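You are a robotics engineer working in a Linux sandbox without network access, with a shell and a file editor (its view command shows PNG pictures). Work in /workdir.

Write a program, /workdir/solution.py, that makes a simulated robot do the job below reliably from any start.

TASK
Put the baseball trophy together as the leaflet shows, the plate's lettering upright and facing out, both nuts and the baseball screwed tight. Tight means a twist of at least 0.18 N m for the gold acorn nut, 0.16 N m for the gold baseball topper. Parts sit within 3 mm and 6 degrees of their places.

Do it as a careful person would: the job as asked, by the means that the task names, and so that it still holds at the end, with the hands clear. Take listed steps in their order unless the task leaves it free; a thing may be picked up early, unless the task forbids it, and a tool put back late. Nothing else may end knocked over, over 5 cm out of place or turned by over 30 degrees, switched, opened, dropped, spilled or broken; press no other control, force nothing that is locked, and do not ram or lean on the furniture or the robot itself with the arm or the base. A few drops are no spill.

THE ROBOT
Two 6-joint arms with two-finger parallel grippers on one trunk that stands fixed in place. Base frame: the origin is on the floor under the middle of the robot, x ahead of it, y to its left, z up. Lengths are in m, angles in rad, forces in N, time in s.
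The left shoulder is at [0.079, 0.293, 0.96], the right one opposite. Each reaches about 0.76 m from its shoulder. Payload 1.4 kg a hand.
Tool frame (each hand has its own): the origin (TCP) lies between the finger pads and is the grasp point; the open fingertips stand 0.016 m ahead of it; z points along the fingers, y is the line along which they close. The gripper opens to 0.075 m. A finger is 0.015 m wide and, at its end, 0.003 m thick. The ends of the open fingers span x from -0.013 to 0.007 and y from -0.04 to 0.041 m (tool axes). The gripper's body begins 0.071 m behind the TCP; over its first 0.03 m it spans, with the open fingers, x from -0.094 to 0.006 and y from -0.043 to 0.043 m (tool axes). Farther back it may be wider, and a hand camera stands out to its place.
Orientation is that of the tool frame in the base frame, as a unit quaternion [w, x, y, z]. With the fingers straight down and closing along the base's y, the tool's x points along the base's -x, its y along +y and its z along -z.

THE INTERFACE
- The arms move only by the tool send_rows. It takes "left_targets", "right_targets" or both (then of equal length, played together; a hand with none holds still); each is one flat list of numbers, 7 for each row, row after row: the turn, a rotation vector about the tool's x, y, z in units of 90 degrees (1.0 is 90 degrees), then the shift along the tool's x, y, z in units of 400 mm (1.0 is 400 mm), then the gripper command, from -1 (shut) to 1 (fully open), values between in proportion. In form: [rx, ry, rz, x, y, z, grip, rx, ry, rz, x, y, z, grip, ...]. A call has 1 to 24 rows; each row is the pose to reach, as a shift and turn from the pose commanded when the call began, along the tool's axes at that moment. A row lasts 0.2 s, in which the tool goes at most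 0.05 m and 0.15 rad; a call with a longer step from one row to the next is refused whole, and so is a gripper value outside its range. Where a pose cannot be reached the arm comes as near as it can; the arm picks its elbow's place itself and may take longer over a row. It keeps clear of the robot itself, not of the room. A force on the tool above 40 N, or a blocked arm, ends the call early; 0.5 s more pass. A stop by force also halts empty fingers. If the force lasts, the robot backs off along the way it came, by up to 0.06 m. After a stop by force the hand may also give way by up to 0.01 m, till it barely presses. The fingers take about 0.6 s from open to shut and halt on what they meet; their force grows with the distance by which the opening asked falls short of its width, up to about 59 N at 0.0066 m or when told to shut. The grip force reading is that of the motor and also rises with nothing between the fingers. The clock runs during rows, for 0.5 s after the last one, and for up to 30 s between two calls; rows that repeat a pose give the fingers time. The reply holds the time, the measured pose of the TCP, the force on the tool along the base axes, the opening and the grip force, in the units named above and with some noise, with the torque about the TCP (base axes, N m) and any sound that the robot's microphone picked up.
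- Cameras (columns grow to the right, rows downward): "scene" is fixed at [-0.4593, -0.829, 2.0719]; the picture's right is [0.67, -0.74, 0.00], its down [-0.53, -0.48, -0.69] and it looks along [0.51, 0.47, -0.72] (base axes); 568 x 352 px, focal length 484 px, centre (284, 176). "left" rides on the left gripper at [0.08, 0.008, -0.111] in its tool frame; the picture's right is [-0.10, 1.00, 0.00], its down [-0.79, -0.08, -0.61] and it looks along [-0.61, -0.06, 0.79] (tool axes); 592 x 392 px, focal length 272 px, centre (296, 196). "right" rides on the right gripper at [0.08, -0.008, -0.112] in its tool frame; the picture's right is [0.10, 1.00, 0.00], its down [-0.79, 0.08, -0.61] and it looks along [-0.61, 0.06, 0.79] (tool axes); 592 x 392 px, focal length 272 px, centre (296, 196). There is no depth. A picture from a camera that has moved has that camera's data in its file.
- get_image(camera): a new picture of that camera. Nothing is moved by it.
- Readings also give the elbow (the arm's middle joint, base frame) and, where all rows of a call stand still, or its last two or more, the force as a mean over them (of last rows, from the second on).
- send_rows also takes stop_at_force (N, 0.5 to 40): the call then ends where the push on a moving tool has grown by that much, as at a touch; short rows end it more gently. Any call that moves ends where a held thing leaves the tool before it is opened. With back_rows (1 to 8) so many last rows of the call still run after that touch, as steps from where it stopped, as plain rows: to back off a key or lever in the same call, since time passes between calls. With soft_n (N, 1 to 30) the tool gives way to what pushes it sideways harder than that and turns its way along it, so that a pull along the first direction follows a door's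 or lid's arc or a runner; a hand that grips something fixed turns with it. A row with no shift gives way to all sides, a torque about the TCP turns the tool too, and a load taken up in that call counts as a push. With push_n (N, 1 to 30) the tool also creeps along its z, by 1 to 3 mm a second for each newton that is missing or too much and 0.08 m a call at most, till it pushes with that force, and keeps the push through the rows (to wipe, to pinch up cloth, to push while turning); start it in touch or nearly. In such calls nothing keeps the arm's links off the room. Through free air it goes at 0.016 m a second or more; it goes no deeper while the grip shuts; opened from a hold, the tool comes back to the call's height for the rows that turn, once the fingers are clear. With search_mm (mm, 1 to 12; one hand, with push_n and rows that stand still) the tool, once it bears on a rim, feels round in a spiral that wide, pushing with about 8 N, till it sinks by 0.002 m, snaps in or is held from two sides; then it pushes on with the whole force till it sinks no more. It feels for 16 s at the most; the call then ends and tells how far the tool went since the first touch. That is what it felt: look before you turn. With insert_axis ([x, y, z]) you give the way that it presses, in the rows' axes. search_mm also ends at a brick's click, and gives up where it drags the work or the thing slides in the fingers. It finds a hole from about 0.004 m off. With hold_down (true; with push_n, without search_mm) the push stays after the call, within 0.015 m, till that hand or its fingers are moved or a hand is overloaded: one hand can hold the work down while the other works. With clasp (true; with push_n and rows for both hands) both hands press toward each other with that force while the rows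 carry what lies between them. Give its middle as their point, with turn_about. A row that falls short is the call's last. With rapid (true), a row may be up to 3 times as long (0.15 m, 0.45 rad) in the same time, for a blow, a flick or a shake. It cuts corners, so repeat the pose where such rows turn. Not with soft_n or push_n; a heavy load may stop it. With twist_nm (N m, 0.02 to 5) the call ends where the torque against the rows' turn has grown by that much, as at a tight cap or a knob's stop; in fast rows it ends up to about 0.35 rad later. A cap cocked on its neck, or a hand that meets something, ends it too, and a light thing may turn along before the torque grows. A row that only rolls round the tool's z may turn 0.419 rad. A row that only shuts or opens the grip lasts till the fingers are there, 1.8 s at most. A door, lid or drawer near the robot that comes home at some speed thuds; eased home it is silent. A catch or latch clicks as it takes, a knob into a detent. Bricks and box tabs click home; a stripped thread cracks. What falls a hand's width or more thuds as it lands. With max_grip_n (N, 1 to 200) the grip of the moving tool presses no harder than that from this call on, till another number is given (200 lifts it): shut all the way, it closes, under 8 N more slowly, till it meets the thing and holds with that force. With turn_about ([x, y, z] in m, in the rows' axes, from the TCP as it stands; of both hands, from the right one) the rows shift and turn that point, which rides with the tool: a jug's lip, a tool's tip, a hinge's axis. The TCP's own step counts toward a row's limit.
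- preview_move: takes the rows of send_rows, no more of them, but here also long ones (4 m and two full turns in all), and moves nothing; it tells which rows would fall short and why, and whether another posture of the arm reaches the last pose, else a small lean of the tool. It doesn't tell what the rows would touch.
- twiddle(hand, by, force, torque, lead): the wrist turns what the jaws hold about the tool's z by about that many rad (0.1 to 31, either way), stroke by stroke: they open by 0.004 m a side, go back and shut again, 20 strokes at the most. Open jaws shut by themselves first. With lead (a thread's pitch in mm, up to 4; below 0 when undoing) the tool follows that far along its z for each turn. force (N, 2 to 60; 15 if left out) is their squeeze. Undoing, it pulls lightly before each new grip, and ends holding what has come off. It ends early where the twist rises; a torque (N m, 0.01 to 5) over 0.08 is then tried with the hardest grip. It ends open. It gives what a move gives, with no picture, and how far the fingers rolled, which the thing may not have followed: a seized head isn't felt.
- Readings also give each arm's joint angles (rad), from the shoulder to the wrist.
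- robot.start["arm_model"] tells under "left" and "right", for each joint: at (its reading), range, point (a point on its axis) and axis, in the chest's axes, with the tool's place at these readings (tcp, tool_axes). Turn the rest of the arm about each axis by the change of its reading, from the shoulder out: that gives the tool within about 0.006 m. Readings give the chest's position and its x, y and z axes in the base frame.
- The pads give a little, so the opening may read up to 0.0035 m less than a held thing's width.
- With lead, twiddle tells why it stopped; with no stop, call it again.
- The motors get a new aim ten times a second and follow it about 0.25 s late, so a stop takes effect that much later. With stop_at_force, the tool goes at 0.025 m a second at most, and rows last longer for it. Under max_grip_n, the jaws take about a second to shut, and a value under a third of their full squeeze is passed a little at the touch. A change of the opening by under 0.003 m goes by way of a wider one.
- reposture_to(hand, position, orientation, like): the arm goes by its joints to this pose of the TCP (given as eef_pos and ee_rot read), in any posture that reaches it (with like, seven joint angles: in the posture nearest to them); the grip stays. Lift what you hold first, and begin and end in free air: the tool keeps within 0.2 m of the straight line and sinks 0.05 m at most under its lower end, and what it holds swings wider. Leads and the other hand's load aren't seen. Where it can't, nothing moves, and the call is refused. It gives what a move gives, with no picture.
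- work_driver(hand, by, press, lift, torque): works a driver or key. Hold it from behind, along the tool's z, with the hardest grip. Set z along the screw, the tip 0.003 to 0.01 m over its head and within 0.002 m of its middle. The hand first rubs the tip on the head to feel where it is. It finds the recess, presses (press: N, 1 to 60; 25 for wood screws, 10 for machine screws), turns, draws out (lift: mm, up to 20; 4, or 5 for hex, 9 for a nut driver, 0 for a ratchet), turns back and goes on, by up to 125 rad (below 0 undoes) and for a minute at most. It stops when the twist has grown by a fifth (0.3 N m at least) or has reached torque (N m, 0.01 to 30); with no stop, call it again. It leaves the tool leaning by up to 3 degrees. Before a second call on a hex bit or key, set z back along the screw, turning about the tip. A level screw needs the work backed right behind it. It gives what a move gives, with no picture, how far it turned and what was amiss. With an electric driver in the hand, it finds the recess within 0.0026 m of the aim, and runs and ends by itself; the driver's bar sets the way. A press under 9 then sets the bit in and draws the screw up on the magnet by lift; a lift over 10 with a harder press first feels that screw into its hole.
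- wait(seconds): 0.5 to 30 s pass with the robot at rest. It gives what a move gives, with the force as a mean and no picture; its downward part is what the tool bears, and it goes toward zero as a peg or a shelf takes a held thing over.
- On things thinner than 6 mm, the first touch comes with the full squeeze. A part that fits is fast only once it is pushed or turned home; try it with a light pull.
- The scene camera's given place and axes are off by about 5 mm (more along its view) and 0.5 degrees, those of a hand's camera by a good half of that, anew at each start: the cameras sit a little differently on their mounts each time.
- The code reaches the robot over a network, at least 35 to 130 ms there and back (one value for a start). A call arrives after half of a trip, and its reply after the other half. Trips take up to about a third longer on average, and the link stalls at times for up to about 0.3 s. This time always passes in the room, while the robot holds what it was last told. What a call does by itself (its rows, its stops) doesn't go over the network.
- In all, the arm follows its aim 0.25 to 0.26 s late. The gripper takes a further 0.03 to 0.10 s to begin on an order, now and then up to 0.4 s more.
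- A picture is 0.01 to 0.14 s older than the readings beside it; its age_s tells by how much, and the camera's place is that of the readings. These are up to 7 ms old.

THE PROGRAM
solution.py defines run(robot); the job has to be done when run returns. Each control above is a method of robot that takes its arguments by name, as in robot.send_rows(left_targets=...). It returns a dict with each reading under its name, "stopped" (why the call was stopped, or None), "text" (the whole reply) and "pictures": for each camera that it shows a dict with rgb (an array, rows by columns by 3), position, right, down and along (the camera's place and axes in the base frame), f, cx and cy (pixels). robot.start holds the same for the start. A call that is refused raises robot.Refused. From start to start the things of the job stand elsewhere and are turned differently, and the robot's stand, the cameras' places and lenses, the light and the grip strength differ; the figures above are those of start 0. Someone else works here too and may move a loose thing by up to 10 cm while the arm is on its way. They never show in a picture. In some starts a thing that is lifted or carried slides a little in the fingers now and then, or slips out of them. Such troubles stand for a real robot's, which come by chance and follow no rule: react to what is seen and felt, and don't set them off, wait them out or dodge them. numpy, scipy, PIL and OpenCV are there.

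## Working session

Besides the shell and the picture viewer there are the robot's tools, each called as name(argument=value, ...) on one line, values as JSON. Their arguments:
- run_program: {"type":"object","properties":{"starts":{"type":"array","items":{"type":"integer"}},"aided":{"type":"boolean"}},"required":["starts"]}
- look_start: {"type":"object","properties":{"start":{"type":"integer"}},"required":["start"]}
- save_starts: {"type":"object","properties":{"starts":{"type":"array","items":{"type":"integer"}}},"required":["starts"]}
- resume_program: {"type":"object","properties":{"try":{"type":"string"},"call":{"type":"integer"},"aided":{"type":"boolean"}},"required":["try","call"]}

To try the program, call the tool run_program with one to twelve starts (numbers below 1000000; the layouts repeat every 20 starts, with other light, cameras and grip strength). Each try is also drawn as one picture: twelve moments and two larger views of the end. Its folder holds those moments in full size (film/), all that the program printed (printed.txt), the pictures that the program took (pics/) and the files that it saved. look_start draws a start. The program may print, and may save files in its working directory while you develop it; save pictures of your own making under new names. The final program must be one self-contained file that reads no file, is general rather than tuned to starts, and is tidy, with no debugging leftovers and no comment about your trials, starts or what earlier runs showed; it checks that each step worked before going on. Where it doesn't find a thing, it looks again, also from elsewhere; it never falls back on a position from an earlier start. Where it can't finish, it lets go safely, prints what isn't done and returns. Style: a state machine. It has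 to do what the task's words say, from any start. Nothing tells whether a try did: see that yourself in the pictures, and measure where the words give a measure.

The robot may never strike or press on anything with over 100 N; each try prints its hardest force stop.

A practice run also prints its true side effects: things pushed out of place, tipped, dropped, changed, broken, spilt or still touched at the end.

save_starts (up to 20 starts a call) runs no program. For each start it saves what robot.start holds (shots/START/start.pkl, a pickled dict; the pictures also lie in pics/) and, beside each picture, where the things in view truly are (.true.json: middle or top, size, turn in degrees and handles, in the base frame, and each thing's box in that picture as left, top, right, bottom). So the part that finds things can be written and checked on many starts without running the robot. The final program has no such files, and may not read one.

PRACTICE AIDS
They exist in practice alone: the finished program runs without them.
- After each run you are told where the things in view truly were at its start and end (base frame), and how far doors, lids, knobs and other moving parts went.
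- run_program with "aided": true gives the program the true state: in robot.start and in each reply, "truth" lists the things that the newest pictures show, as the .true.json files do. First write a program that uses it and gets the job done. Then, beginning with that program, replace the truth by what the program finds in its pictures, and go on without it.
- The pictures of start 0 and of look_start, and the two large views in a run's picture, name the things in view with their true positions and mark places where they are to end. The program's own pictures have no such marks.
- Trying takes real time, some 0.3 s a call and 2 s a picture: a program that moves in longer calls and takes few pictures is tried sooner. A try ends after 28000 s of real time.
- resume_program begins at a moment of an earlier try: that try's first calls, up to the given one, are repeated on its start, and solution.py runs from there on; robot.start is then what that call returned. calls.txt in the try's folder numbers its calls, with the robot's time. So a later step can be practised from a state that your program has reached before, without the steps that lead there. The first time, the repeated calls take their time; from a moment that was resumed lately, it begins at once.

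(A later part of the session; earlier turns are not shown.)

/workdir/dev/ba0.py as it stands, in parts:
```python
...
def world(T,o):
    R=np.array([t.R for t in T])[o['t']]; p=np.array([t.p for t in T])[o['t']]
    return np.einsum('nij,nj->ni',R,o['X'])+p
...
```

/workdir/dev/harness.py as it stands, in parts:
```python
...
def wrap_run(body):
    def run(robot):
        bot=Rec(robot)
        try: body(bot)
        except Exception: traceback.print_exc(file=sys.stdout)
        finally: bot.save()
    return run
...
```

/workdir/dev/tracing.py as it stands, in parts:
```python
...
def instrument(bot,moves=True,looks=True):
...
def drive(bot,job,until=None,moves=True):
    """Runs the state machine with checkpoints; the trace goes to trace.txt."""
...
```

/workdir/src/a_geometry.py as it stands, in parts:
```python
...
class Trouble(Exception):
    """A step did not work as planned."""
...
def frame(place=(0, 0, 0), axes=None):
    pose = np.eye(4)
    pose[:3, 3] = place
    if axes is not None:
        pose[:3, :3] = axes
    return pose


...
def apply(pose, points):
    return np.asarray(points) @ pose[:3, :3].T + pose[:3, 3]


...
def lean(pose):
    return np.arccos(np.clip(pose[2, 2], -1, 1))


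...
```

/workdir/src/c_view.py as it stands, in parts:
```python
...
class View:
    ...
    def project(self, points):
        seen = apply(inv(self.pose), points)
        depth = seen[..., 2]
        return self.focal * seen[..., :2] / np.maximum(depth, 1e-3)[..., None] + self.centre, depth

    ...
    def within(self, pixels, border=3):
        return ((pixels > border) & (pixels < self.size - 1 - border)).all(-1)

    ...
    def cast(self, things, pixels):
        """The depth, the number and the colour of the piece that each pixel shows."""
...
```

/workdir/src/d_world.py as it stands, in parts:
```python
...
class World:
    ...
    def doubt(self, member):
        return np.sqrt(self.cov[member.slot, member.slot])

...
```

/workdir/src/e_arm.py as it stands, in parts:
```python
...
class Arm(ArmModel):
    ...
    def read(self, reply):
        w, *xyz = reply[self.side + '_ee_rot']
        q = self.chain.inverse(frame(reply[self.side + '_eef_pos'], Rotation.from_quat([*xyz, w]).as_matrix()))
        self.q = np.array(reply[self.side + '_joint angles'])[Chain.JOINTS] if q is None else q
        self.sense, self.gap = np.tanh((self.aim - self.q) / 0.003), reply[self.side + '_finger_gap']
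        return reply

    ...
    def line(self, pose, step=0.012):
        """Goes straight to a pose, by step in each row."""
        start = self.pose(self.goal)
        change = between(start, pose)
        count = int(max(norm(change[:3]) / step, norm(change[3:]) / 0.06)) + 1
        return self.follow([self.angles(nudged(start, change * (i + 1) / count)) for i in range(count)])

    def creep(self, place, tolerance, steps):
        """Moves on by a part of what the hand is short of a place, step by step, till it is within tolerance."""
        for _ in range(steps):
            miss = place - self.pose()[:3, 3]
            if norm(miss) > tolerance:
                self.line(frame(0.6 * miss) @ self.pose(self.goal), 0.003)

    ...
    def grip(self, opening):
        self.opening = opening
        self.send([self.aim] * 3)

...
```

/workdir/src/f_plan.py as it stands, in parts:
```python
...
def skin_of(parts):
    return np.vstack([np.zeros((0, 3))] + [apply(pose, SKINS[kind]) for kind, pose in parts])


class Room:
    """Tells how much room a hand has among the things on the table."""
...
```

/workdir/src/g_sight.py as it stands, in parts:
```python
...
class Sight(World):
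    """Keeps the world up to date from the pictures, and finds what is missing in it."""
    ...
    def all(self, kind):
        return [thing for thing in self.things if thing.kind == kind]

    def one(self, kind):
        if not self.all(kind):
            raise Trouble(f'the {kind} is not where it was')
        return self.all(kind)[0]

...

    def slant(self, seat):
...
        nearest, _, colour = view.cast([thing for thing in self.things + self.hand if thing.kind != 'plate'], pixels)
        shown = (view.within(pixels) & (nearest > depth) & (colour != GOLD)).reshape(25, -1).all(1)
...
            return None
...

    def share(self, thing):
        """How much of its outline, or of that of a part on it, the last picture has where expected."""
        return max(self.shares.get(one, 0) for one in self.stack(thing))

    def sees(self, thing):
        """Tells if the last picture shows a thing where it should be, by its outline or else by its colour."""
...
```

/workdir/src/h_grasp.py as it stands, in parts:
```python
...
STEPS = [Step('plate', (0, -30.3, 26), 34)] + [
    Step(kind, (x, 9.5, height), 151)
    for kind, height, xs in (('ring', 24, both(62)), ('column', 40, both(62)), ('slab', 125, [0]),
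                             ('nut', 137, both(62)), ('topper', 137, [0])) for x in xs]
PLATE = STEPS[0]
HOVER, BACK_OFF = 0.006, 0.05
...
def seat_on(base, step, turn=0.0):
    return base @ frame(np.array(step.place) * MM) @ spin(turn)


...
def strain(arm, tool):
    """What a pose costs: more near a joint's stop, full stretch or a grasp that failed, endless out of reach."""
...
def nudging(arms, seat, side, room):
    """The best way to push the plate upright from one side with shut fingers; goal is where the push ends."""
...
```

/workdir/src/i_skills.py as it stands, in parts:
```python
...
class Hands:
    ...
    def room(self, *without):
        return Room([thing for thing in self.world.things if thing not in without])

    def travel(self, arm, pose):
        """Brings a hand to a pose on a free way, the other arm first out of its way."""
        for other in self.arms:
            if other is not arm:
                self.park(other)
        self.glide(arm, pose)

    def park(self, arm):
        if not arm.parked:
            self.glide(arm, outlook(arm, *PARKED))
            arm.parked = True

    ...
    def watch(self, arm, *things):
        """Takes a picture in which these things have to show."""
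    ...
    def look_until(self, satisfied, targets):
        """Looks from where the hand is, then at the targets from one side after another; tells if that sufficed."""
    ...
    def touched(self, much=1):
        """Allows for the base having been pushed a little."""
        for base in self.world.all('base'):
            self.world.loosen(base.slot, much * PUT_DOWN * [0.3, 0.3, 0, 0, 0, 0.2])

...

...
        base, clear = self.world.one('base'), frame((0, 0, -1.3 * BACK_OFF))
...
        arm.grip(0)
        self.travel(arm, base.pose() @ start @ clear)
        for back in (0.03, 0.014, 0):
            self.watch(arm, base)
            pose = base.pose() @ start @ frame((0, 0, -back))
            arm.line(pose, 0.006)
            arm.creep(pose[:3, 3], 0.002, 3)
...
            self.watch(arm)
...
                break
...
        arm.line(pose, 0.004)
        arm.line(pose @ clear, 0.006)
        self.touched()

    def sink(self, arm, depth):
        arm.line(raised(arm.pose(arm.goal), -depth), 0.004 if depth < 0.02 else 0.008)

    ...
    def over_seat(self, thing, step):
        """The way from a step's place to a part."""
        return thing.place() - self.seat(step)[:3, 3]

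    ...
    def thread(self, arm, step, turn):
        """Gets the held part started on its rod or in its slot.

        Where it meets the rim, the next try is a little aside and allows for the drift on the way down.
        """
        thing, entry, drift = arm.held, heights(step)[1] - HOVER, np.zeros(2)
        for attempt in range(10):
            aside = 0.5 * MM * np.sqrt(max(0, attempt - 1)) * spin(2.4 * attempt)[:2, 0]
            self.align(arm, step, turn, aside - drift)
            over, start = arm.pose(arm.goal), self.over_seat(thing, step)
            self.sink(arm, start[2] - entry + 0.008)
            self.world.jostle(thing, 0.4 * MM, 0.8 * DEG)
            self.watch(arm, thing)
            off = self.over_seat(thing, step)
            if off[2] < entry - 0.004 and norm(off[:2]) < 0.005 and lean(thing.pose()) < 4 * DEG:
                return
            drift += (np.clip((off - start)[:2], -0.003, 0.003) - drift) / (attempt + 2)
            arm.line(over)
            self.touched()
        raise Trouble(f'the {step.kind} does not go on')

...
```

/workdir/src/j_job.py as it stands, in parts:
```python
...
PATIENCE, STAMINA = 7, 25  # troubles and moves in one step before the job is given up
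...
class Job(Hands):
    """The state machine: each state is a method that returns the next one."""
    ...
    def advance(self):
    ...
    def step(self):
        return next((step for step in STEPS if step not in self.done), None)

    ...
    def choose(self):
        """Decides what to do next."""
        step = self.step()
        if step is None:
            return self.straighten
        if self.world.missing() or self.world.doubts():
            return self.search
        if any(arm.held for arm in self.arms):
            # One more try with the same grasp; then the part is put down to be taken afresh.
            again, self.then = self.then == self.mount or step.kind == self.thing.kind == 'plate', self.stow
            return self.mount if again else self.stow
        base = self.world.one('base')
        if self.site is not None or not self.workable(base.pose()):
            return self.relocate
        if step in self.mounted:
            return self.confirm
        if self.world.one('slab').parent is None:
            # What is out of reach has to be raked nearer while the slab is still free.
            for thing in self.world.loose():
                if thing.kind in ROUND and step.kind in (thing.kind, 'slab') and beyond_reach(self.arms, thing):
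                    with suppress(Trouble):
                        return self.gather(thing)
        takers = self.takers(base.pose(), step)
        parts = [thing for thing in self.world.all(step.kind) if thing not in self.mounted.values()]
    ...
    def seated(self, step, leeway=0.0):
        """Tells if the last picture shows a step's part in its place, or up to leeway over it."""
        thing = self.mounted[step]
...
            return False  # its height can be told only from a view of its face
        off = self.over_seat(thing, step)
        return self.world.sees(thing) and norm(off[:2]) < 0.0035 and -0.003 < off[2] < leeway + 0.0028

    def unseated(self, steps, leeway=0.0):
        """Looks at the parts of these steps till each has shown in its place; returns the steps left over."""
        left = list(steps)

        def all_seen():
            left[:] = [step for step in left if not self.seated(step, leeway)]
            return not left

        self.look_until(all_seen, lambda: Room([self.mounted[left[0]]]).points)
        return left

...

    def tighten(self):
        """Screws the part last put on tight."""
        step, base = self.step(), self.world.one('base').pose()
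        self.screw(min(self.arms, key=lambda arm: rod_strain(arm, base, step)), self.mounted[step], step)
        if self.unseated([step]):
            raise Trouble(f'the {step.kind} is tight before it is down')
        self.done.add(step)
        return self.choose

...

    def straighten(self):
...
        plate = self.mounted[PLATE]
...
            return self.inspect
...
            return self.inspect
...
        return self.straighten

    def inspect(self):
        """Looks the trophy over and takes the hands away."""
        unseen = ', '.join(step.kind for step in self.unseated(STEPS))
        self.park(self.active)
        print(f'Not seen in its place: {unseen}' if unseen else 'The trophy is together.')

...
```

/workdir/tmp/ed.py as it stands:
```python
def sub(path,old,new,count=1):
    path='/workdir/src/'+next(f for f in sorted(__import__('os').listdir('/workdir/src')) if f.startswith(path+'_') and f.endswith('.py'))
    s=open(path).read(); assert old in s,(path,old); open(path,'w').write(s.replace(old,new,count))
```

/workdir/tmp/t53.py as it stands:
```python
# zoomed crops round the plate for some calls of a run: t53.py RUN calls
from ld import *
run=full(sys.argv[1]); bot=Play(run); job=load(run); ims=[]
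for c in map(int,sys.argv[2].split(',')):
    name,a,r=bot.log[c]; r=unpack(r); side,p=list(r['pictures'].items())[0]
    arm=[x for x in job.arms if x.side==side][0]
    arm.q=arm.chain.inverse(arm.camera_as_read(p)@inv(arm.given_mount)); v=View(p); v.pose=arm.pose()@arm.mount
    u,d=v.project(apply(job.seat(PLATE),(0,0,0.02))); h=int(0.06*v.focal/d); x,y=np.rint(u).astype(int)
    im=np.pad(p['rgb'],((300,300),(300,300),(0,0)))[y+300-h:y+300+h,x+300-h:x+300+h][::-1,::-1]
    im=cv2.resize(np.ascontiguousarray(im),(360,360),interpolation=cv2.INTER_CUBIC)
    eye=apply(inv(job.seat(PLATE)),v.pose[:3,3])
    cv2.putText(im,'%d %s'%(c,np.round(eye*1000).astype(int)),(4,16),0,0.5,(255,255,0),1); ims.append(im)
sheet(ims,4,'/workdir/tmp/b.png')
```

View /workdir/tmp/b.png

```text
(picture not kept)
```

```bash
cd /workdir/tmp && python - <<'E'
from ed import sub
s=open('/workdir/src/g_sight.py').read()
a=s.index('    def slant'); b=s.index('    def share(self')
s=s[:a]+'''    def slant(self, seat):
        """How far behind its place the last picture shows the top edge of the plate; None if it cannot tell."""
        view, shifts = self.view, np.arange(-9, 11, 0.5) * MM
        edges = list(itertools.product(np.linspace(-0.03, 0.03, 25), shifts, [0.0385]))
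        pixels, depth = view.project(apply(seat, edges))
        nearest, _, colour = view.cast([thing for thing in self.things + self.hand if thing.kind != 'plate'], pixels)
        shown = (view.within(pixels) & (nearest > depth) & (colour != GOLD)).reshape(25, -1).all(1)
        eye = apply(inv(seat), view.pose[:3, 3])
        if shown.sum() < 10 or eye[1] > -0.14 * eye[2] or not self.sees(self.one('base')):
            return None
        strip = cv2.remap(view.image, pixels.reshape(25, -1, 2).astype(np.float32), None, cv2.INTER_LINEAR)
        yellow = strip[shown].mean(0) @ (0, 1, -1)
        # Seen from the front, the gold ends at the edge's rear side.
        return shifts[yellow > 0.3 * yellow.max()].max() - 1.5 * MM if yellow.max() > 12 else None

'''+s[b:]
open('/workdir/src/g_sight.py','w').write(s)

s=open('/workdir/src/i_skills.py').read()
a=s.index('    def nudge'); b=s.index('    def sink')
s=s[:a]+'''    def nudge(self, arm, start, side):
        """Brings the shut fingertips to a pose on one side of the plate, and pushes it by sight till it is upright."""
        base, clear = self.world.one('base'), frame((0, 0, -1.3 * BACK_OFF))
        start = inv(base.pose()) @ start
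        arm.grip(0)
        self.travel(arm, base.pose() @ start @ clear)
        for back in (0.03, 0.014, 0):
            self.watch(arm, base)
            pose = base.pose() @ start @ frame((0, 0, -back))
            arm.line(pose, 0.006)
            arm.creep(pose[:3, 3], 0.002, 3)
        for _ in range(14):
            self.watch(arm)
            slant = self.world.slant(self.seat(PLATE))
            if slant is None or side * slant < 1.2 * MM:
                break
            arm.line(frame(-side * 1.5 * MM * base.pose()[:3, 1]) @ arm.pose(arm.goal))
        arm.line(pose, 0.004)
        arm.line(pose @ clear, 0.006)
        self.touched()

'''+s[b:]
open('/workdir/src/i_skills.py','w').write(s)

sub('j','''LEANS = np.array([-8.5, 0, 8.5]) * DEG  # the plate rests upright or against either side of its slot
''','')
sub('j','return self.straighten if step == PLATE and self.tipped() else self.confirm','return self.confirm')
s=open('/workdir/src/j_job.py').read()
a=s.index('        if step == PLATE:\n            if self.world.share'); b=s.index('        off = self.over_seat(thing, step)\n        return self.world.sees')
s=s[:a]+'''        if step == PLATE and (self.world.share(thing) < 0.4 or self.world.doubt(thing)[2] > 0.8 * MM):
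            return False  # its height can be told only from a view of its face
'''+s[b:]
a=s.index('    def tipped'); b=s.index('    def unseated')
s=s[:a]+s[b:]
s=s.replace('''        if step == PLATE and self.tipped():
            raise Trouble('the plate leans in its slot')
''','')
a=s.index('    def straighten'); b=s.index('    def tighten')
s=s[:a]+s[b:]
s=s.replace('''        if step is None:
            return self.inspect
''','''        if step is None:
            return self.straighten
''')
a=s.index('    def inspect'); b=s.index('        self.park(self.active)\n        print(f')
s=s[:a]+'''    def straighten(self):
        """Pushes the plate upright if it has tipped in its slot, as the screwing may make it do."""
        plate = self.mounted[PLATE]
        if not self.look_until(lambda: self.world.slant(self.seat(PLATE)) is not None, lambda: Room([plate]).points):
            return self.inspect
        seat = self.seat(PLATE)
        slant = self.world.slant(seat)
        if abs(slant) < 2.2 * MM:
            return self.inspect
        self.moves[None] += 1
        plan = nudging(self.arms, seat, np.sign(slant), self.room(plate))
        if not plan or self.moves[None] > PATIENCE:
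            raise Trouble('the plate cannot be set upright')
        self.nudge(plan.arm, plan.tool, np.sign(slant))
        return self.straighten

    def inspect(self):
        """Looks the trophy over and takes the hands away."""
        unseen = ', '.join(step.kind for step in self.unseated(STEPS))
'''+s[b:]
open('/workdir/src/j_job.py','w').write(s)
E
sed -n '/def nudging/,/^def plumb/p' ../src/h_grasp.py; diff ../bak/src_7/j_job.py ../src/j_job.py; timeout 500 python t54.py 048_ 047_start107
```

```text
def nudging(arms, seat, side, room):
    """The best way to push the plate upright from one side with shut fingers; goal is where the push ends."""
    corners = np.vstack([SHAPES[kind][0].corners for kind in ('left finger', 'right finger')])
    tips = np.vstack([np.linspace(a, b, 20) for a, b in itertools.combinations(corners, 2)])
    options = []
    for yaw, tilt, roll in itertools.product(range(60, 121, 15), range(30, 51, 4), (-105, -90, -75, 75, 90, 105)):
        attitude = pointing(yaw * DEG, tilt * DEG, roll * DEG)  # from the front, under the slab
        points = apply(attitude, tips)
        edge = points[:, 2].min() + 0.008  # the fingers reach this far below the plate's top
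        touch = min(points[points[:, 2] < edge], key=lambda point: side * point[1])
        for arm, along in itertools.product(arms, (-0.022, 0, 0.022)):
            goal = seat @ frame((along - touch[0], side * 0.002 - touch[1], 0.04 - edge)) @ attitude
            options.append(Plan(strain(arm, goal) + tilt / 100, arm, frame(side * 0.011 * seat[:3, 1]) @ goal, goal))
    return cheapest(options, patience=40, checked=lambda plan: passing(
        plan, room, [plan.tool @ frame((0, 0, -back)) for back in np.linspace(0, 1.3 * BACK_OFF, 6)], 0))


def plumb(arm, place, roll=0.0):
51c51
<             return self.inspect
---
>             return self.straighten
93c93
<         return STEPS[0] in self.mounted or bool(mounting(self.arms, self.world.one('plate'), STEPS[0], site, room))
---
>         return PLATE in self.mounted or bool(mounting(self.arms, self.world.one('plate'), PLATE, site, room))
101c101
<             plate_grasps = [] if STEPS[0] in self.mounted else holder_grasps(self.world, self.arms, plate)
---
>             plate_grasps = [] if PLATE in self.mounted else holder_grasps(self.world, self.arms, plate)
223,224c223
<         off = self.over_seat(thing, step)
<         if step.kind == 'plate' and (self.world.doubt(thing)[2] > 0.8 * MM or lean(thing.pose()) > 4 * DEG):
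---
>         if step == PLATE and (self.world.share(thing) < 0.4 or self.world.doubt(thing)[2] > 0.8 * MM):
225a225
>         off = self.over_seat(thing, step)
263a264
>         self.touched(3)
281a283,298
> 
>     def straighten(self):
>         """Pushes the plate upright if it has tipped in its slot, as the screwing may make it do."""
>         plate = self.mounted[PLATE]
>         if not self.look_until(lambda: self.world.slant(self.seat(PLATE)) is not None, lambda: Room([plate]).points):
>             return self.inspect
>         seat = self.seat(PLATE)
>         slant = self.world.slant(seat)
>         if abs(slant) < 2.2 * MM:
>             return self.inspect
>         self.moves[None] += 1
>         plan = nudging(self.arms, seat, np.sign(slant), self.room(plate))
>         if not plan or self.moves[None] > PATIENCE:
>             raise Trouble('the plate cannot be set upright')
>         self.nudge(plan.arm, plan.tool, np.sign(slant))
>         return self.straighten
48_start105 [0] - - 0.0 - 0.0 0.0 - 0.5 - 0.0 0.0 -0.5 -0.5 0.0 0.0 -0.5 - 0.5 0.0 0.0 0.0 0.0 [9] 5.5 5.0 5.0 5.5 5.0 5.0 5.5 5.5 - 5.0 - 5.0 5.0 5.0 5.0 5.0 5.0 -
48_start107 [0] - -0.5 -0.5 -0.5 -0.5 0.0 -0.5 -0.5 0.0 0.0 0.0 0.5 0.5 0.5 0.5 [9] 6.0 5.5 6.5 6.5 6.5 6.0 5.5 5.0 5.0 6.0 6.0 4.5 4.5 6.0 5.5 5.5 5.0 6.0 5.5 - - 4.5 5.5 5.5 6.5 5.5 5.0 5.0
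048_start62 [0] - 0.0 -0.5 -0.5 -0.5 -0.5 [9] -6.0 -4.5 -4.0 -4.5 -4.5 - -4.5 -4.5 -4.5 -4.5 - -5.5 -5.5 -5.5 -6.0 5.0 5.5 - 5.0 5.0 5.5 5.0 5.0 5.0 5.5 - - 5.5 5.0 5.0 5.0 [0] -0.5 - - -0.5 -0.5 -0.5 -0.5 -0.5 [9] -6.0 -4.5 -4.5 -5.0 -5.5 -4.0 -5.0 -4.0 - - -4.0 -5.5 -5.5 -5.5 -5.5 5.0 5.5 5.0 5.5 - - 5.5 5.0 5.0 5.0 [0] -0.5 - -0.5 - -0.5 -0.5
048_start70 [0] - -0.5 -1.0 -1.0 -1.0 -1.0 [7] -5.0 -3.5 -4.0 -4.5 - -3.5 -3.5 -4.5 - -3.5 -4.5 -4.5 -4.5 -5.0 -5.0 -5.0 [0] 0.0 0.0 0.0 0.0 -0.5 0.0 0.0 0.0 0.0 [6] 3.5 - 3.5 3.5 3.0 3.5 [9] -6.0 -4.0 - -3.5 -4.0 -4.0 -3.5 -4.0 -4.5 -4.0 -4.5 -5.5 -5.5 -5.5 -5.5 [6] 3.5 3.5 3.5 3.5 3.5 3.5 3.5 3.5 [0] -0.5 0.0 -0.5 -0.5 -0.5 -0.5 - - - 0.0 -
47_start107 [0] - 1.5 0.0 -0.5 - 0.5 0.5 0.5 [9] 6.0 5.0 5.5 6.5 5.0 5.0 5.0 5.5 5.5 5.0 5.0 5.5 5.0 -
```

```bash
cd /workdir/tmp && python - <<'E'
from ed import sub
sub('j','''        if step == PLATE and (self.world.share(thing) < 0.4 or self.world.doubt(thing)[2] > 0.8 * MM):
''','''        if step == PLATE and (self.world.doubt(thing)[2] > 0.8 * MM or lean(thing.pose()) > 4 * DEG):
''')
sub('j','''lambda: Room([plate]).points):
            return self.inspect
''','''lambda: Room([plate]).points):
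            raise Trouble('the plate is not to be seen')
''')
sub('i','''        for _ in range(14):
            self.watch(arm)
            slant = self.world.slant(self.seat(PLATE))
            if slant is None or side * slant < 1.2 * MM:
                break
''','''        for count in range(14):
            self.watch(arm)
            slant = self.world.slant(self.seat(PLATE))
            if count > 7 if slant is None else side * slant < 1.2 * MM:
                break
''')
sub('h','''    """The best way to push the plate upright from one side with shut fingers; goal is where the push ends."""''',
'''    """The best pose from which shut fingers can push the plate off one side: 1 is the back and -1 the front."""''')
sub('h','''            goal = seat @ frame((along - touch[0], side * 0.002 - touch[1], 0.04 - edge)) @ attitude
            options.append(Plan(strain(arm, goal) + tilt / 100, arm, frame(side * 0.011 * seat[:3, 1]) @ goal, goal))
''','''            tool = seat @ frame((along - touch[0], side * 0.013 - touch[1], 0.038 - edge)) @ attitude
            options.append(Plan(strain(arm, tool) + tilt / 100, arm, tool))
''')
E
cat > ../dev/tiptest.py <<'E'
from tracing import *
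import contextlib
def tilt(bot):
    return [t['tilt'] for t in bot.truth if t['name']=='lettered plate']
def tiptest(bot,job,sides,fake=False):
    instrument(bot); out=sys.stdout; real=Sight.slant; bias=[0]
    def slant(W,seat):
        s=real(W,seat); print('   slant',s and round(s*1000,1),tilt(bot))
        return s if s is None else s-bias[0]
    Sight.slant=slant
    if fake:
        job.done=set(STEPS)
        job.room=lambda *without: Room([t for t in job.world.things if t not in without],[skin_of([(s.kind,seat_on(job.world.one('base').pose(),s)) for s in STEPS[1:]])])
    with open('trace2.txt','w') as f, contextlib.redirect_stdout(f):
        for side in sides:
            seat=job.seat(PLATE); plate=job.mounted[PLATE]; job.troubles.clear(); job.moves.clear()
            print('== tipping',side); bias[0]=side*0.0052
            try:
                plan=nudging(job.arms,seat,-side,job.room(plate))
                if plan: job.nudge(plan.arm,plan.tool,-side)
                else: print('no plan',file=out)
            except Trouble as e: print('tipping failed',e,file=out)
            bias[0]=0
            print('to',side,bot.n,tilt(bot),end=' ',file=out)
            job.state=job.straighten
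            while job.state and job.state!=job.inspect:
                name=job.state.__name__; print('==',bot.n,name); job.advance()
                print(name[:4],bot.n,tilt(bot),end='; ',file=out)
            print(file=out)
        if not fake: job.inspect()
E
cat > ../solution.py <<'E'
import sys; sys.path.insert(0,'/workdir/dev')
from tiptest import *
def body(bot):
    job=Job(bot); drive(bot,job,until=lambda j: PLATE in j.done); tiptest(bot,job,[-1,1,-1,1],True)
run=wrap_run(body)
E
awk 'length>120' ../src/*.py
```

```text
(no output)
```

run_program(starts=[105,107,62,73], aided=true)

```text
start 105: the program ran to its end; ended at 452 s after 317 calls; force stops 0; side effects: none; picture: runs/049_start105/film.png
truly, at the start (base frame, m): lettered plate middle [0.437, 0.12, 0.744], turned -113.0 degrees; gold foot ring middle [0.627, 0.099, 0.728], turned 66.0 degrees; red column middle [0.394, 0.033, 0.762], turned -94.0 degrees; gold foot ring middle [0.435, -0.231, 0.728], turned 61.0 degrees; red column middle [0.427, -0.421, 0.762], turned -115.0 degrees; marble top slab middle [0.336, -0.317, 0.733], turned 98.0 degrees; gold acorn nut middle [0.568, 0.049, 0.74], turned 107.0 degrees; gold acorn nut middle [0.55, -0.321, 0.74], turned -44.0 degrees; gold baseball topper middle [0.488, 0.237, 0.763], turned 100.0 degrees; slotted block middle [0.437, 0.12, 0.726], turned -113.0 degrees; marble trophy base middle [0.504, -0.092, 0.796], turned -93.0 degrees; leaflet middle [0.78, -0.12, 0.853], turned -93.0 degrees
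truly, at the end (base frame, m): lettered plate middle [0.306, -0.096, 0.766], turned -93.0 degrees; gold foot ring middle [0.627, 0.099, 0.728], turned 66.0 degrees; red column middle [0.394, 0.033, 0.762], turned -94.0 degrees; gold foot ring middle [0.435, -0.231, 0.728], turned 61.0 degrees; red column middle [0.427, -0.421, 0.762], turned -115.0 degrees; marble top slab middle [0.336, -0.317, 0.733], turned 98.0 degrees; gold acorn nut middle [0.568, 0.049, 0.74], turned 107.0 degrees; gold acorn nut middle [0.55, -0.321, 0.74], turned -44.0 degrees; gold baseball topper middle [0.488, 0.237, 0.763], turned 100.0 degrees; marble trophy base middle [0.336, -0.098, 0.796], turned -93.0 degrees; slotted block middle [0.434, 0.117, 0.726], turned -113.0 degrees
102 look r ba0.97 co1.00 ri1.00 nu1.00 sl0.97 ri1.00 bl0.85 pl0.73 
   over plate [ 0.  -0.2 -0.9] lean 0.5

to -1 135 [9] stra 164 [0]; stra 165 [0]; 
to 1 195 [6] stra 225 [0]; stra 226 [0]; 
to -1 249 [0] stra 250 [0]; 
to 1 286 [9] stra 316 [0]; stra 317 [0];

start 107: the program ran to its end; ended at 646 s after 596 calls; force stops 0; side effects: none; picture: runs/049_start107/film.png
truly, at the start (base frame, m): lettered plate middle [0.459, 0.089, 0.744], turned -83.0 degrees; gold foot ring middle [0.692, 0.106, 0.728], turned 55.0 degrees; red column middle [0.643, 0.063, 0.762], turned -106.0 degrees; gold foot ring middle [0.489, -0.218, 0.728], turned 66.0 degrees; red column middle [0.408, -0.137, 0.762], turned -156.0 degrees; marble top slab middle [0.427, -0.361, 0.733], turned 63.0 degrees; gold acorn nut middle [0.454, 0.221, 0.74], turned -33.0 degrees; gold acorn nut middle [0.634, -0.348, 0.74], turned -77.0 degrees; gold baseball topper middle [0.409, -0.026, 0.763],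 turned 96.0 degrees; slotted block middle [0.459, 0.089, 0.726], turned -83.0 degrees; marble trophy base middle [0.575, -0.092, 0.796], turned -93.0 degrees
truly, at the end (base frame, m): lettered plate middle [0.373, -0.324, 0.766], turned -102.0 degrees; gold foot ring middle [0.692, 0.106, 0.728], turned 55.0 degrees; red column middle [0.643, 0.063, 0.762], turned -106.0 degrees; gold foot ring middle [0.499, -0.418, 0.728], turned 97.0 degrees; red column middle [0.408, -0.137, 0.762], turned -156.0 degrees; marble top slab middle [0.442, -0.536, 0.733], turned 30.0 degrees; gold acorn nut middle [0.454, 0.221, 0.74], turned -33.0 degrees; gold acorn nut middle [0.634, -0.348, 0.74], turned -77.0 degrees; gold baseball topper middle [0.409, -0.026, 0.763], turned 96.0 degrees; marble trophy base middle [0.403, -0.331, 0.796], turned -102.0 degrees; slotted block middle [0.457, 0.087, 0.726], turned -83.0 degrees
153 look r ba0.99 pl0.52 co0.81 ri0.78 nu1.00 sl0.98 
   over plate [ 0.6 -1.5 -0.8] lean 1.1

to -1 198 [9] stra 243 [0]; stra 244 [0]; 
to 1 274 [9] stra 311 [9]; stra 336 [0]; stra 337 [0]; 
to -1 381 [9] stra 422 [9]; stra 457 [0]; stra 458 [0]; 
to 1 489 [9] stra 524 [9]; stra 557 [9]; stra 595 [0]; stra 596 [0];

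start 62: the program ran to its end; ended at 477 s after 400 calls; force stops 0; side effects: none; picture: runs/049_start62/film.png
truly, at the start (base frame, m): lettered plate middle [0.395, 0.182, 0.744], turned -93.0 degrees; gold foot ring middle [0.55, 0.197, 0.728], turned 13.0 degrees; red column middle [0.609, 0.155, 0.762], turned 140.0 degrees; gold foot ring middle [0.544, -0.179, 0.728], turned 35.0 degrees; red column middle [0.411, -0.41, 0.762], turned 146.0 degrees; marble top slab middle [0.479, -0.308, 0.733], turned -47.0 degrees; gold acorn nut middle [0.41, 0.305, 0.74], turned -108.0 degrees; gold acorn nut middle [0.375, -0.147, 0.74], turned 104.0 degrees; gold baseball topper middle [0.418, 0.418, 0.763], turned -67.0 degrees; slotted block middle [0.395, 0.182, 0.726], turned -93.0 degrees; marble trophy base middle [0.504, -0.021, 0.796], turned -93.0 degrees
truly, at the end (base frame, m): lettered plate middle [0.308, 0.003, 0.766], turned -93.0 degrees; gold foot ring middle [0.55, 0.197, 0.728], turned 13.0 degrees; red column middle [0.609, 0.155, 0.762], turned 140.0 degrees; gold foot ring middle [0.544, -0.179, 0.728], turned 35.0 degrees; red column middle [0.411, -0.41, 0.762], turned 146.0 degrees; marble top slab middle [0.479, -0.308, 0.733], turned -47.0 degrees; gold acorn nut middle [0.41, 0.305, 0.74], turned -108.0 degrees; gold acorn nut middle [0.375, -0.147, 0.74], turned 104.0 degrees; gold baseball topper middle [0.418, 0.418, 0.763], turned -67.0 degrees; marble trophy base middle [0.338, 0.001, 0.796], turned -94.0 degrees; slotted block middle [0.39, 0.178, 0.726], turned -93.0 degrees; folded grey jeans middle [0.55, 0.749, 0.76], turned -92.0 degrees
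161 look r ba0.99 bl1.00 pl0.88 nu1.00 ri1.00 sl1.00 co1.00 nu1.00 
   over plate [ 1.  -0.8  0.4] lean 3.6

to -1 187 [7] stra 217 [0]; stra 218 [0]; 
to 1 253 [7] stra 275 [0]; stra 276 [0]; 
to -1 303 [9] stra 332 [0]; stra 333 [0]; 
to 1 371 [7] stra 399 [0]; stra 400 [0];

start 73: the program ran to its end; ended at 484 s after 412 calls; force stops 0; side effects: none; picture: runs/049_start73/film.png
truly, at the start (base frame, m): lettered plate middle [0.43, 0.02, 0.744], turned -124.0 degrees; gold foot ring middle [0.554, 0.126, 0.728], turned 21.0 degrees; red column middle [0.736, 0.123, 0.762], turned 53.0 degrees; gold foot ring middle [0.561, -0.292, 0.728], turned 52.0 degrees; red column middle [0.358, -0.255, 0.762], turned 61.0 degrees; marble top slab middle [0.494, -0.359, 0.733], turned -58.0 degrees; gold acorn nut middle [0.513, 0.066, 0.74], turned -63.0 degrees; gold acorn nut middle [0.644, -0.325, 0.74], turned 10.0 degrees; gold baseball topper middle [0.486, 0.313, 0.763], turned 172.0 degrees; slotted block middle [0.43, 0.02, 0.726], turned -124.0 degrees; marble trophy base middle [0.575, -0.092, 0.796], turned -93.0 degrees
truly, at the end (base frame, m): lettered plate middle [0.357, -0.18, 0.766], turned -94.0 degrees; red column middle [0.736, 0.123, 0.762], turned 53.0 degrees; gold foot ring middle [0.561, -0.292, 0.728], turned 52.0 degrees; red column middle [0.376, -0.422, 0.762], turned 30.0 degrees; marble top slab middle [0.494, -0.359, 0.733], turned -58.0 degrees; gold acorn nut middle [0.644, -0.325, 0.74], turned 10.0 degrees; marble trophy base middle [0.386, -0.181, 0.796], turned -94.0 degrees
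124 look r ba0.85 bl0.67 pl0.76 ri1.00 nu0.97 ri1.00 co1.00 
   over plate [ 0.3 -0.5 -0.2] lean 1.2

to -1 156 [9] stra 186 [0]; stra 187 [0]; 
to 1 214 [9] stra 247 [8]; stra 282 [6]; stra 314 [0]; stra 315 [0]; 
to -1 346 [8] stra 381 [0]; stra 382 [0]; 
to 1 411 [0] stra 412 [0];
```

```bash
cd /workdir; for s in 107 73; do awk '/^==/{printf "\n%s: ", $0} /slant/{printf "%s%s ", $2, $3} /Trouble/{printf "%s", $0}' runs/049_start$s/trace2.txt; done; echo; grep -A60 '== 274 str' runs/049_start107/trace2.txt | cut -c1-110 | head -62
```

```text
== tipping -1: 0.0[0] 0.0[0] 0.0[0] 0.0[0] 0.0[0] 0.0[0] 0.0[0] 0.0[0] 0.0[0] 0.0[0] 0.0[0] 0.0[0] 0.0[1] -1.5[3] 
== 198 straighten: 5.5[9] 5.5[9] 5.5[9] 5.0[9] 5.0[9] 5.5[9] 5.5[9] 5.5[9] 5.5[9] 5.5[9] 5.0[9] 4.0[7] 3.0[5] 2.0[3] -0.5[0] 
== 243 straighten: 0.0[0] 0.0[0] 
== tipping 1: 0.0[0] 0.0[0] 0.0[0] 0.0[0] 0.0[0] 0.0[0] 2.0[2] 5.5[9] 
== 274 straighten: 5.0[9] 5.0[9] 5.5[9] 5.0[9] 5.5[9] 5.0[9] 5.5[9] 5.5[9] 5.0[8] 4.5[8] 3.5[5] 2.5[5] 0.5[2] 
== 311 straighten: 5.5[9] 5.5[9] 5.5[9] 4.5[8] 4.0[6] 0.5[2] 
== 336 straighten: 0.0[0] 0.0[0] 
== tipping -1: 0.0[0] 0.0[0] 0.0[0] 0.0[0] 0.0[0] 0.0[0] 0.0[0] 0.0[0] 0.0[0] 0.0[0] 0.0[0] -0.5[0] -0.5[2] -2.0[3] 
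== 381 straighten: 5.5[9] 5.5[9] 5.5[9] 5.5[9] 5.5[9] 5.5[9] 5.5[9] 5.5[9] 5.5[9] 5.5[9] 5.5[9] 5.5[9] 4.0[7] 2.5[5] 0.0[0] 
== 422 straighten: 5.5[9] 5.5[9] 5.5[9] 5.5[9] 5.5[9] 5.5[9] 5.0[9] 5.5[9] 5.0[8] 4.5[7] 3.0[5] 2.0[3] -0.5[0] 
== 457 straighten: 0.0[0] 0.0[0] 
== tipping 1: 0.0[0] 0.0[0] 0.0[0] 0.0[0] 0.0[0] 0.0[0] 1.5[3] 5.5[9] 
== 489 straighten: 5.0[9] 5.0[9] 5.5[9] 5.5[9] 5.0[9] 5.5[9] 5.5[9] 5.5[9] 5.0[8] 4.0[7] 2.5[5] 1.5[3] -0.5[0] 
== 524 straighten: 5.5[9] 5.5[9] 5.5[9] 5.5[9] 5.5[9] 5.5[9] 5.5[9] 5.5[9] 4.5[7] 3.5[6] -0.5[0] 
== 557 straighten: 5.5[9] 5.5[9] 5.5[9] 5.5[9] 5.5[9] 5.5[9] 5.5[9] 5.5[9] 5.5[9] 5.5[9] 5.0[8] 3.5[6] 2.0[4] -0.5[0] 
== 595 straighten: 0.0[0] 0.0[0] 
== tipping -1: None[0] None[0] None[0] None[0] None[0] None[1] None[4] None[7] None[8] 
== 156 straighten: -5.5[9] -5.5[9] -5.5[9] None[9] None[9] None[9] None[9] None[7] None[0] None[0] None[1] 
== 186 straighten: 0.5[0] 0.5[0] 
== tipping 1: None[0] None[0] None[0] None[0] None[0] None[0] None[1] None[6] None[9] 
== 214 straighten: 5.0[9] 5.0[9] None[9] None[9] None[6] None[4] None[1] None[1] None[3] None[6] None[7] 
== 247 straighten: -5.0[8] -5.0[8] None[8] None[8] None[8] None[8] None[7] None[0] None[1] None[3] None[6] 
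== 282 straighten: 4.0[6] 4.0[6] None[6] None[6] None[6] None[4] None[2] None[1] None[3] None[3] None[4] 
== 314 straighten: 0.5[0] 0.5[0] 
== tipping -1: None[0] None[0] None[0] None[0] None[0] None[0] None[3] None[6] None[8] 
== 346 straighten: -5.0[8] -5.0[8] -5.0[8] None[8] None[8] None[8] None[8] None[6] None[0] None[0] None[1] 
== 381 straighten: 0.5[0] 0.5[0] 
== tipping 1: 0.5[0] None[0] None[0] None[0] None[0] None[0] None[0] None[2] None[3] 
== 411 straighten: 0.0[0] 0.0[0] 
== 274 straighten
275 look r ba0.92 pl0.11 ri1.00 nu0.97 
   slant 5.0 [9]
   slant 5.0 [9]
276 grip gap 0.0 40.9
277 follow r err [-2.1  0.3 -7.1] [-0.3  1.   0.1] trim [0 0 0 0 0 0] F [-0.  1.  2.]
278 look r ba0.88 pl0.23 nu0.97 
279 follow r err [ 0.2  1.1 -3.5] [-0.   0.4 -0. ] trim [0 0 0 0 0 0] F [-1.  1.  2.]
280 follow r err [4.1 1.6 0.4] [ 0.3 -0.5  0.2] trim [0 0 0 0 0 0] F [ 0.  2. -3.]
281 follow r err [-0.3  0.3 -3.8] [0.2 0.7 0. ] trim [0 0 0 0 0 0] F [0. 0. 2.]
282 follow r err [ 3.3  1.  -1.9] [0.2 0.1 0.2] trim [0 0 0 0 0 0] F [-2.  1. -3.]
283 look r ba0.81 pl0.00 nu0.94 
284 follow r err [ 1.4  0.8 -3.5] [-0.2  0.1 -0. ] trim [0 0 0 0 0 0] F [-1.  1.  3.]
285 follow r err [ 0.9  0.8 -2.2] [-0.1  0.   0.2] trim [0 0 0 0 0 0] F [ 1.  1. -3.]
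286 look r ba0.82 pl0.00 nu0.97 
287 follow r err [ 0.6  0.6 -4. ] [-0.3  0.6  0.1] trim [0 0 0 0 0 0] F [-1.  2.  3.]
288 follow r err [ 0.2 -0.  -3.2] [-0.1  0.2  0.1] trim [0 0 0 0 0 0] F [ 0.  2. -3.]
289 look r ba0.78 pl0.00 nu0.95 
   slant 5.5 [9]
290 follow r err [ 0.9  3.9 -1.5] [-0.1 -0.   0.9] trim [0 0 0 0 0 0] F [ 2. -1. -3.]
291 look r ba0.79 pl0.00 nu0.92 
   slant 5.0 [9]
292 follow r err [ 1.6  2.4 -1.4] [-0.1 -0.   0.7] trim [0 0 0 0 0 0] F [ 1.  0. -2.]
293 look r ba0.76 pl0.00 nu0.95 
   slant 5.5 [9]
294 follow r err [ 1.4  0.7 -1.4] [-0.  -0.1  0.2] trim [0 0 0 0 0 0] F [ 2. -1. -1.]
295 look r ba0.78 pl0.00 nu0.97 
   slant 5.0 [9]
296 follow r err [ 0.4  0.9 -1.6] [-0.2  0.1  0.1] trim [0 0 0 0 0 0] F [ 1. -0. -2.]
297 look r ba0.79 pl0.10 nu0.97 
   slant 5.5 [9]
298 follow r err [-0.   0.5 -1.9] [-0.1  0.3  0.1] trim [0 0 0 0 0 0] F [ 1. -1. -2.]
299 look r ba0.80 pl0.00 nu0.97 
   slant 5.5 [9]
300 follow r err [ 0.2  0.7 -1.9] [-0.2  0.3  0.1] trim [0 0 0 0 0 0] F [ 2. -0. -3.]
301 look r ba0.79 pl0.13 nu0.97 
   slant 5.0 [8]
302 follow r err [ 0.2  0.2 -1.3] [-0.2  0.1  0.1] trim [0 0 0 0 0 0] F [ 1. -1. -1.]
303 look r ba0.82 pl0.11 nu0.92 
   slant 4.5 [8]
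304 follow r err [-0.3  0.1 -0.8] [-0.2 -0.1  0.1] trim [0 0 0 0 0 0] F [ 1. -0. -2.]
305 look r ba0.81 pl0.37 nu0.94 
   slant 3.5 [5]
306 follow r err [ 0.8  0.1 -1. ] [-0.1 -0.1  0. ] trim [0 0 0 0 0 0] F [-0. -2. -3.]
307 look r ba0.79 pl0.54 nu0.97 
   slant 2.5 [5]
308 follow r err [ 0.6 -0.1 -1. ] [-0.3 -0.1 -0. ] trim [0 0 0 0 0 0] F [ 2. -2. -1.]
309 look r ba0.81 pl0.97 nu0.95 
   slant 0.5 [2]
310 follow r err [ 2.6  1.8 -2.3] [-0.1 -0.1  0.1] trim [0 0 0 0 0 0] F [-1.  1.  0.]
311 follow r err [ 1.2  0.8 -1.1] [-0.  -0.5  0.3] trim [0 0 0 0 0 0] F [ 2. -1. -3.]
== 311 straighten
312 look r ba0.87 pl0.23 nu0.97 
   slant 5.5 [9]
   slant 5.5 [9]
313 grip gap 0.0 40.6
314 follow r err [-1.1  2.  -4.7] [-0.6  0.2  0.4] trim [0 0 0 0 0 0] F [ 1. -1.  2.]
315 look r ba0.89 pl0.28 nu0.97 
316 follow r err [-0.7  1.2 -4.5] [-0.1  0.4 -0.1] trim [0 0 0 0 0 0] F [-2.  2.  2.]
317 follow r err [ 1.7  1.8 -0.7] [ 0.2 -0.2  0.2] trim [0 0 0 0 0 0] F [-1.  1. -3.]
318 follow r err [-1.4  1.2 -4.7] [-0.1  0.5  0.4] trim [0 0 0 0 0 0] F [ 1. -1. -1.]
```

```bash
cd /workdir/tmp && grep -A40 '== 214 str' ../runs/049_start73/trace2.txt | grep look | head -6; python t53.py 049_start73 $(grep -A40 '== 214 str' ../runs/049_start73/trace2.txt | grep look | awk '{print $1}' | sed -n '4p;5p;7p;9p' | paste -sd,); cp b.png a.png; python t53.py 049_start107 289,299,309,312; python -c "
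import cv2,numpy as np; cv2.imwrite('b.png',np.vstack([cv2.imread('a.png'),cv2.imread('b.png')]))"
```

```text
215 look l ba0.95 pl0.00 ri1.00 nu0.97 sl0.94 
218 look l ba0.94 pl0.00 ri1.00 nu0.97 sl0.88 
220 look l ba0.84 pl0.00 ri1.00 nu0.91 sl0.90 
225 look l ba0.84 ri1.00 nu0.94 sl0.93 
229 look l ba0.86 pl0.18 ri1.00 nu0.97 sl0.88 
231 look l ba0.84 ri1.00 nu0.97 sl0.89 
```

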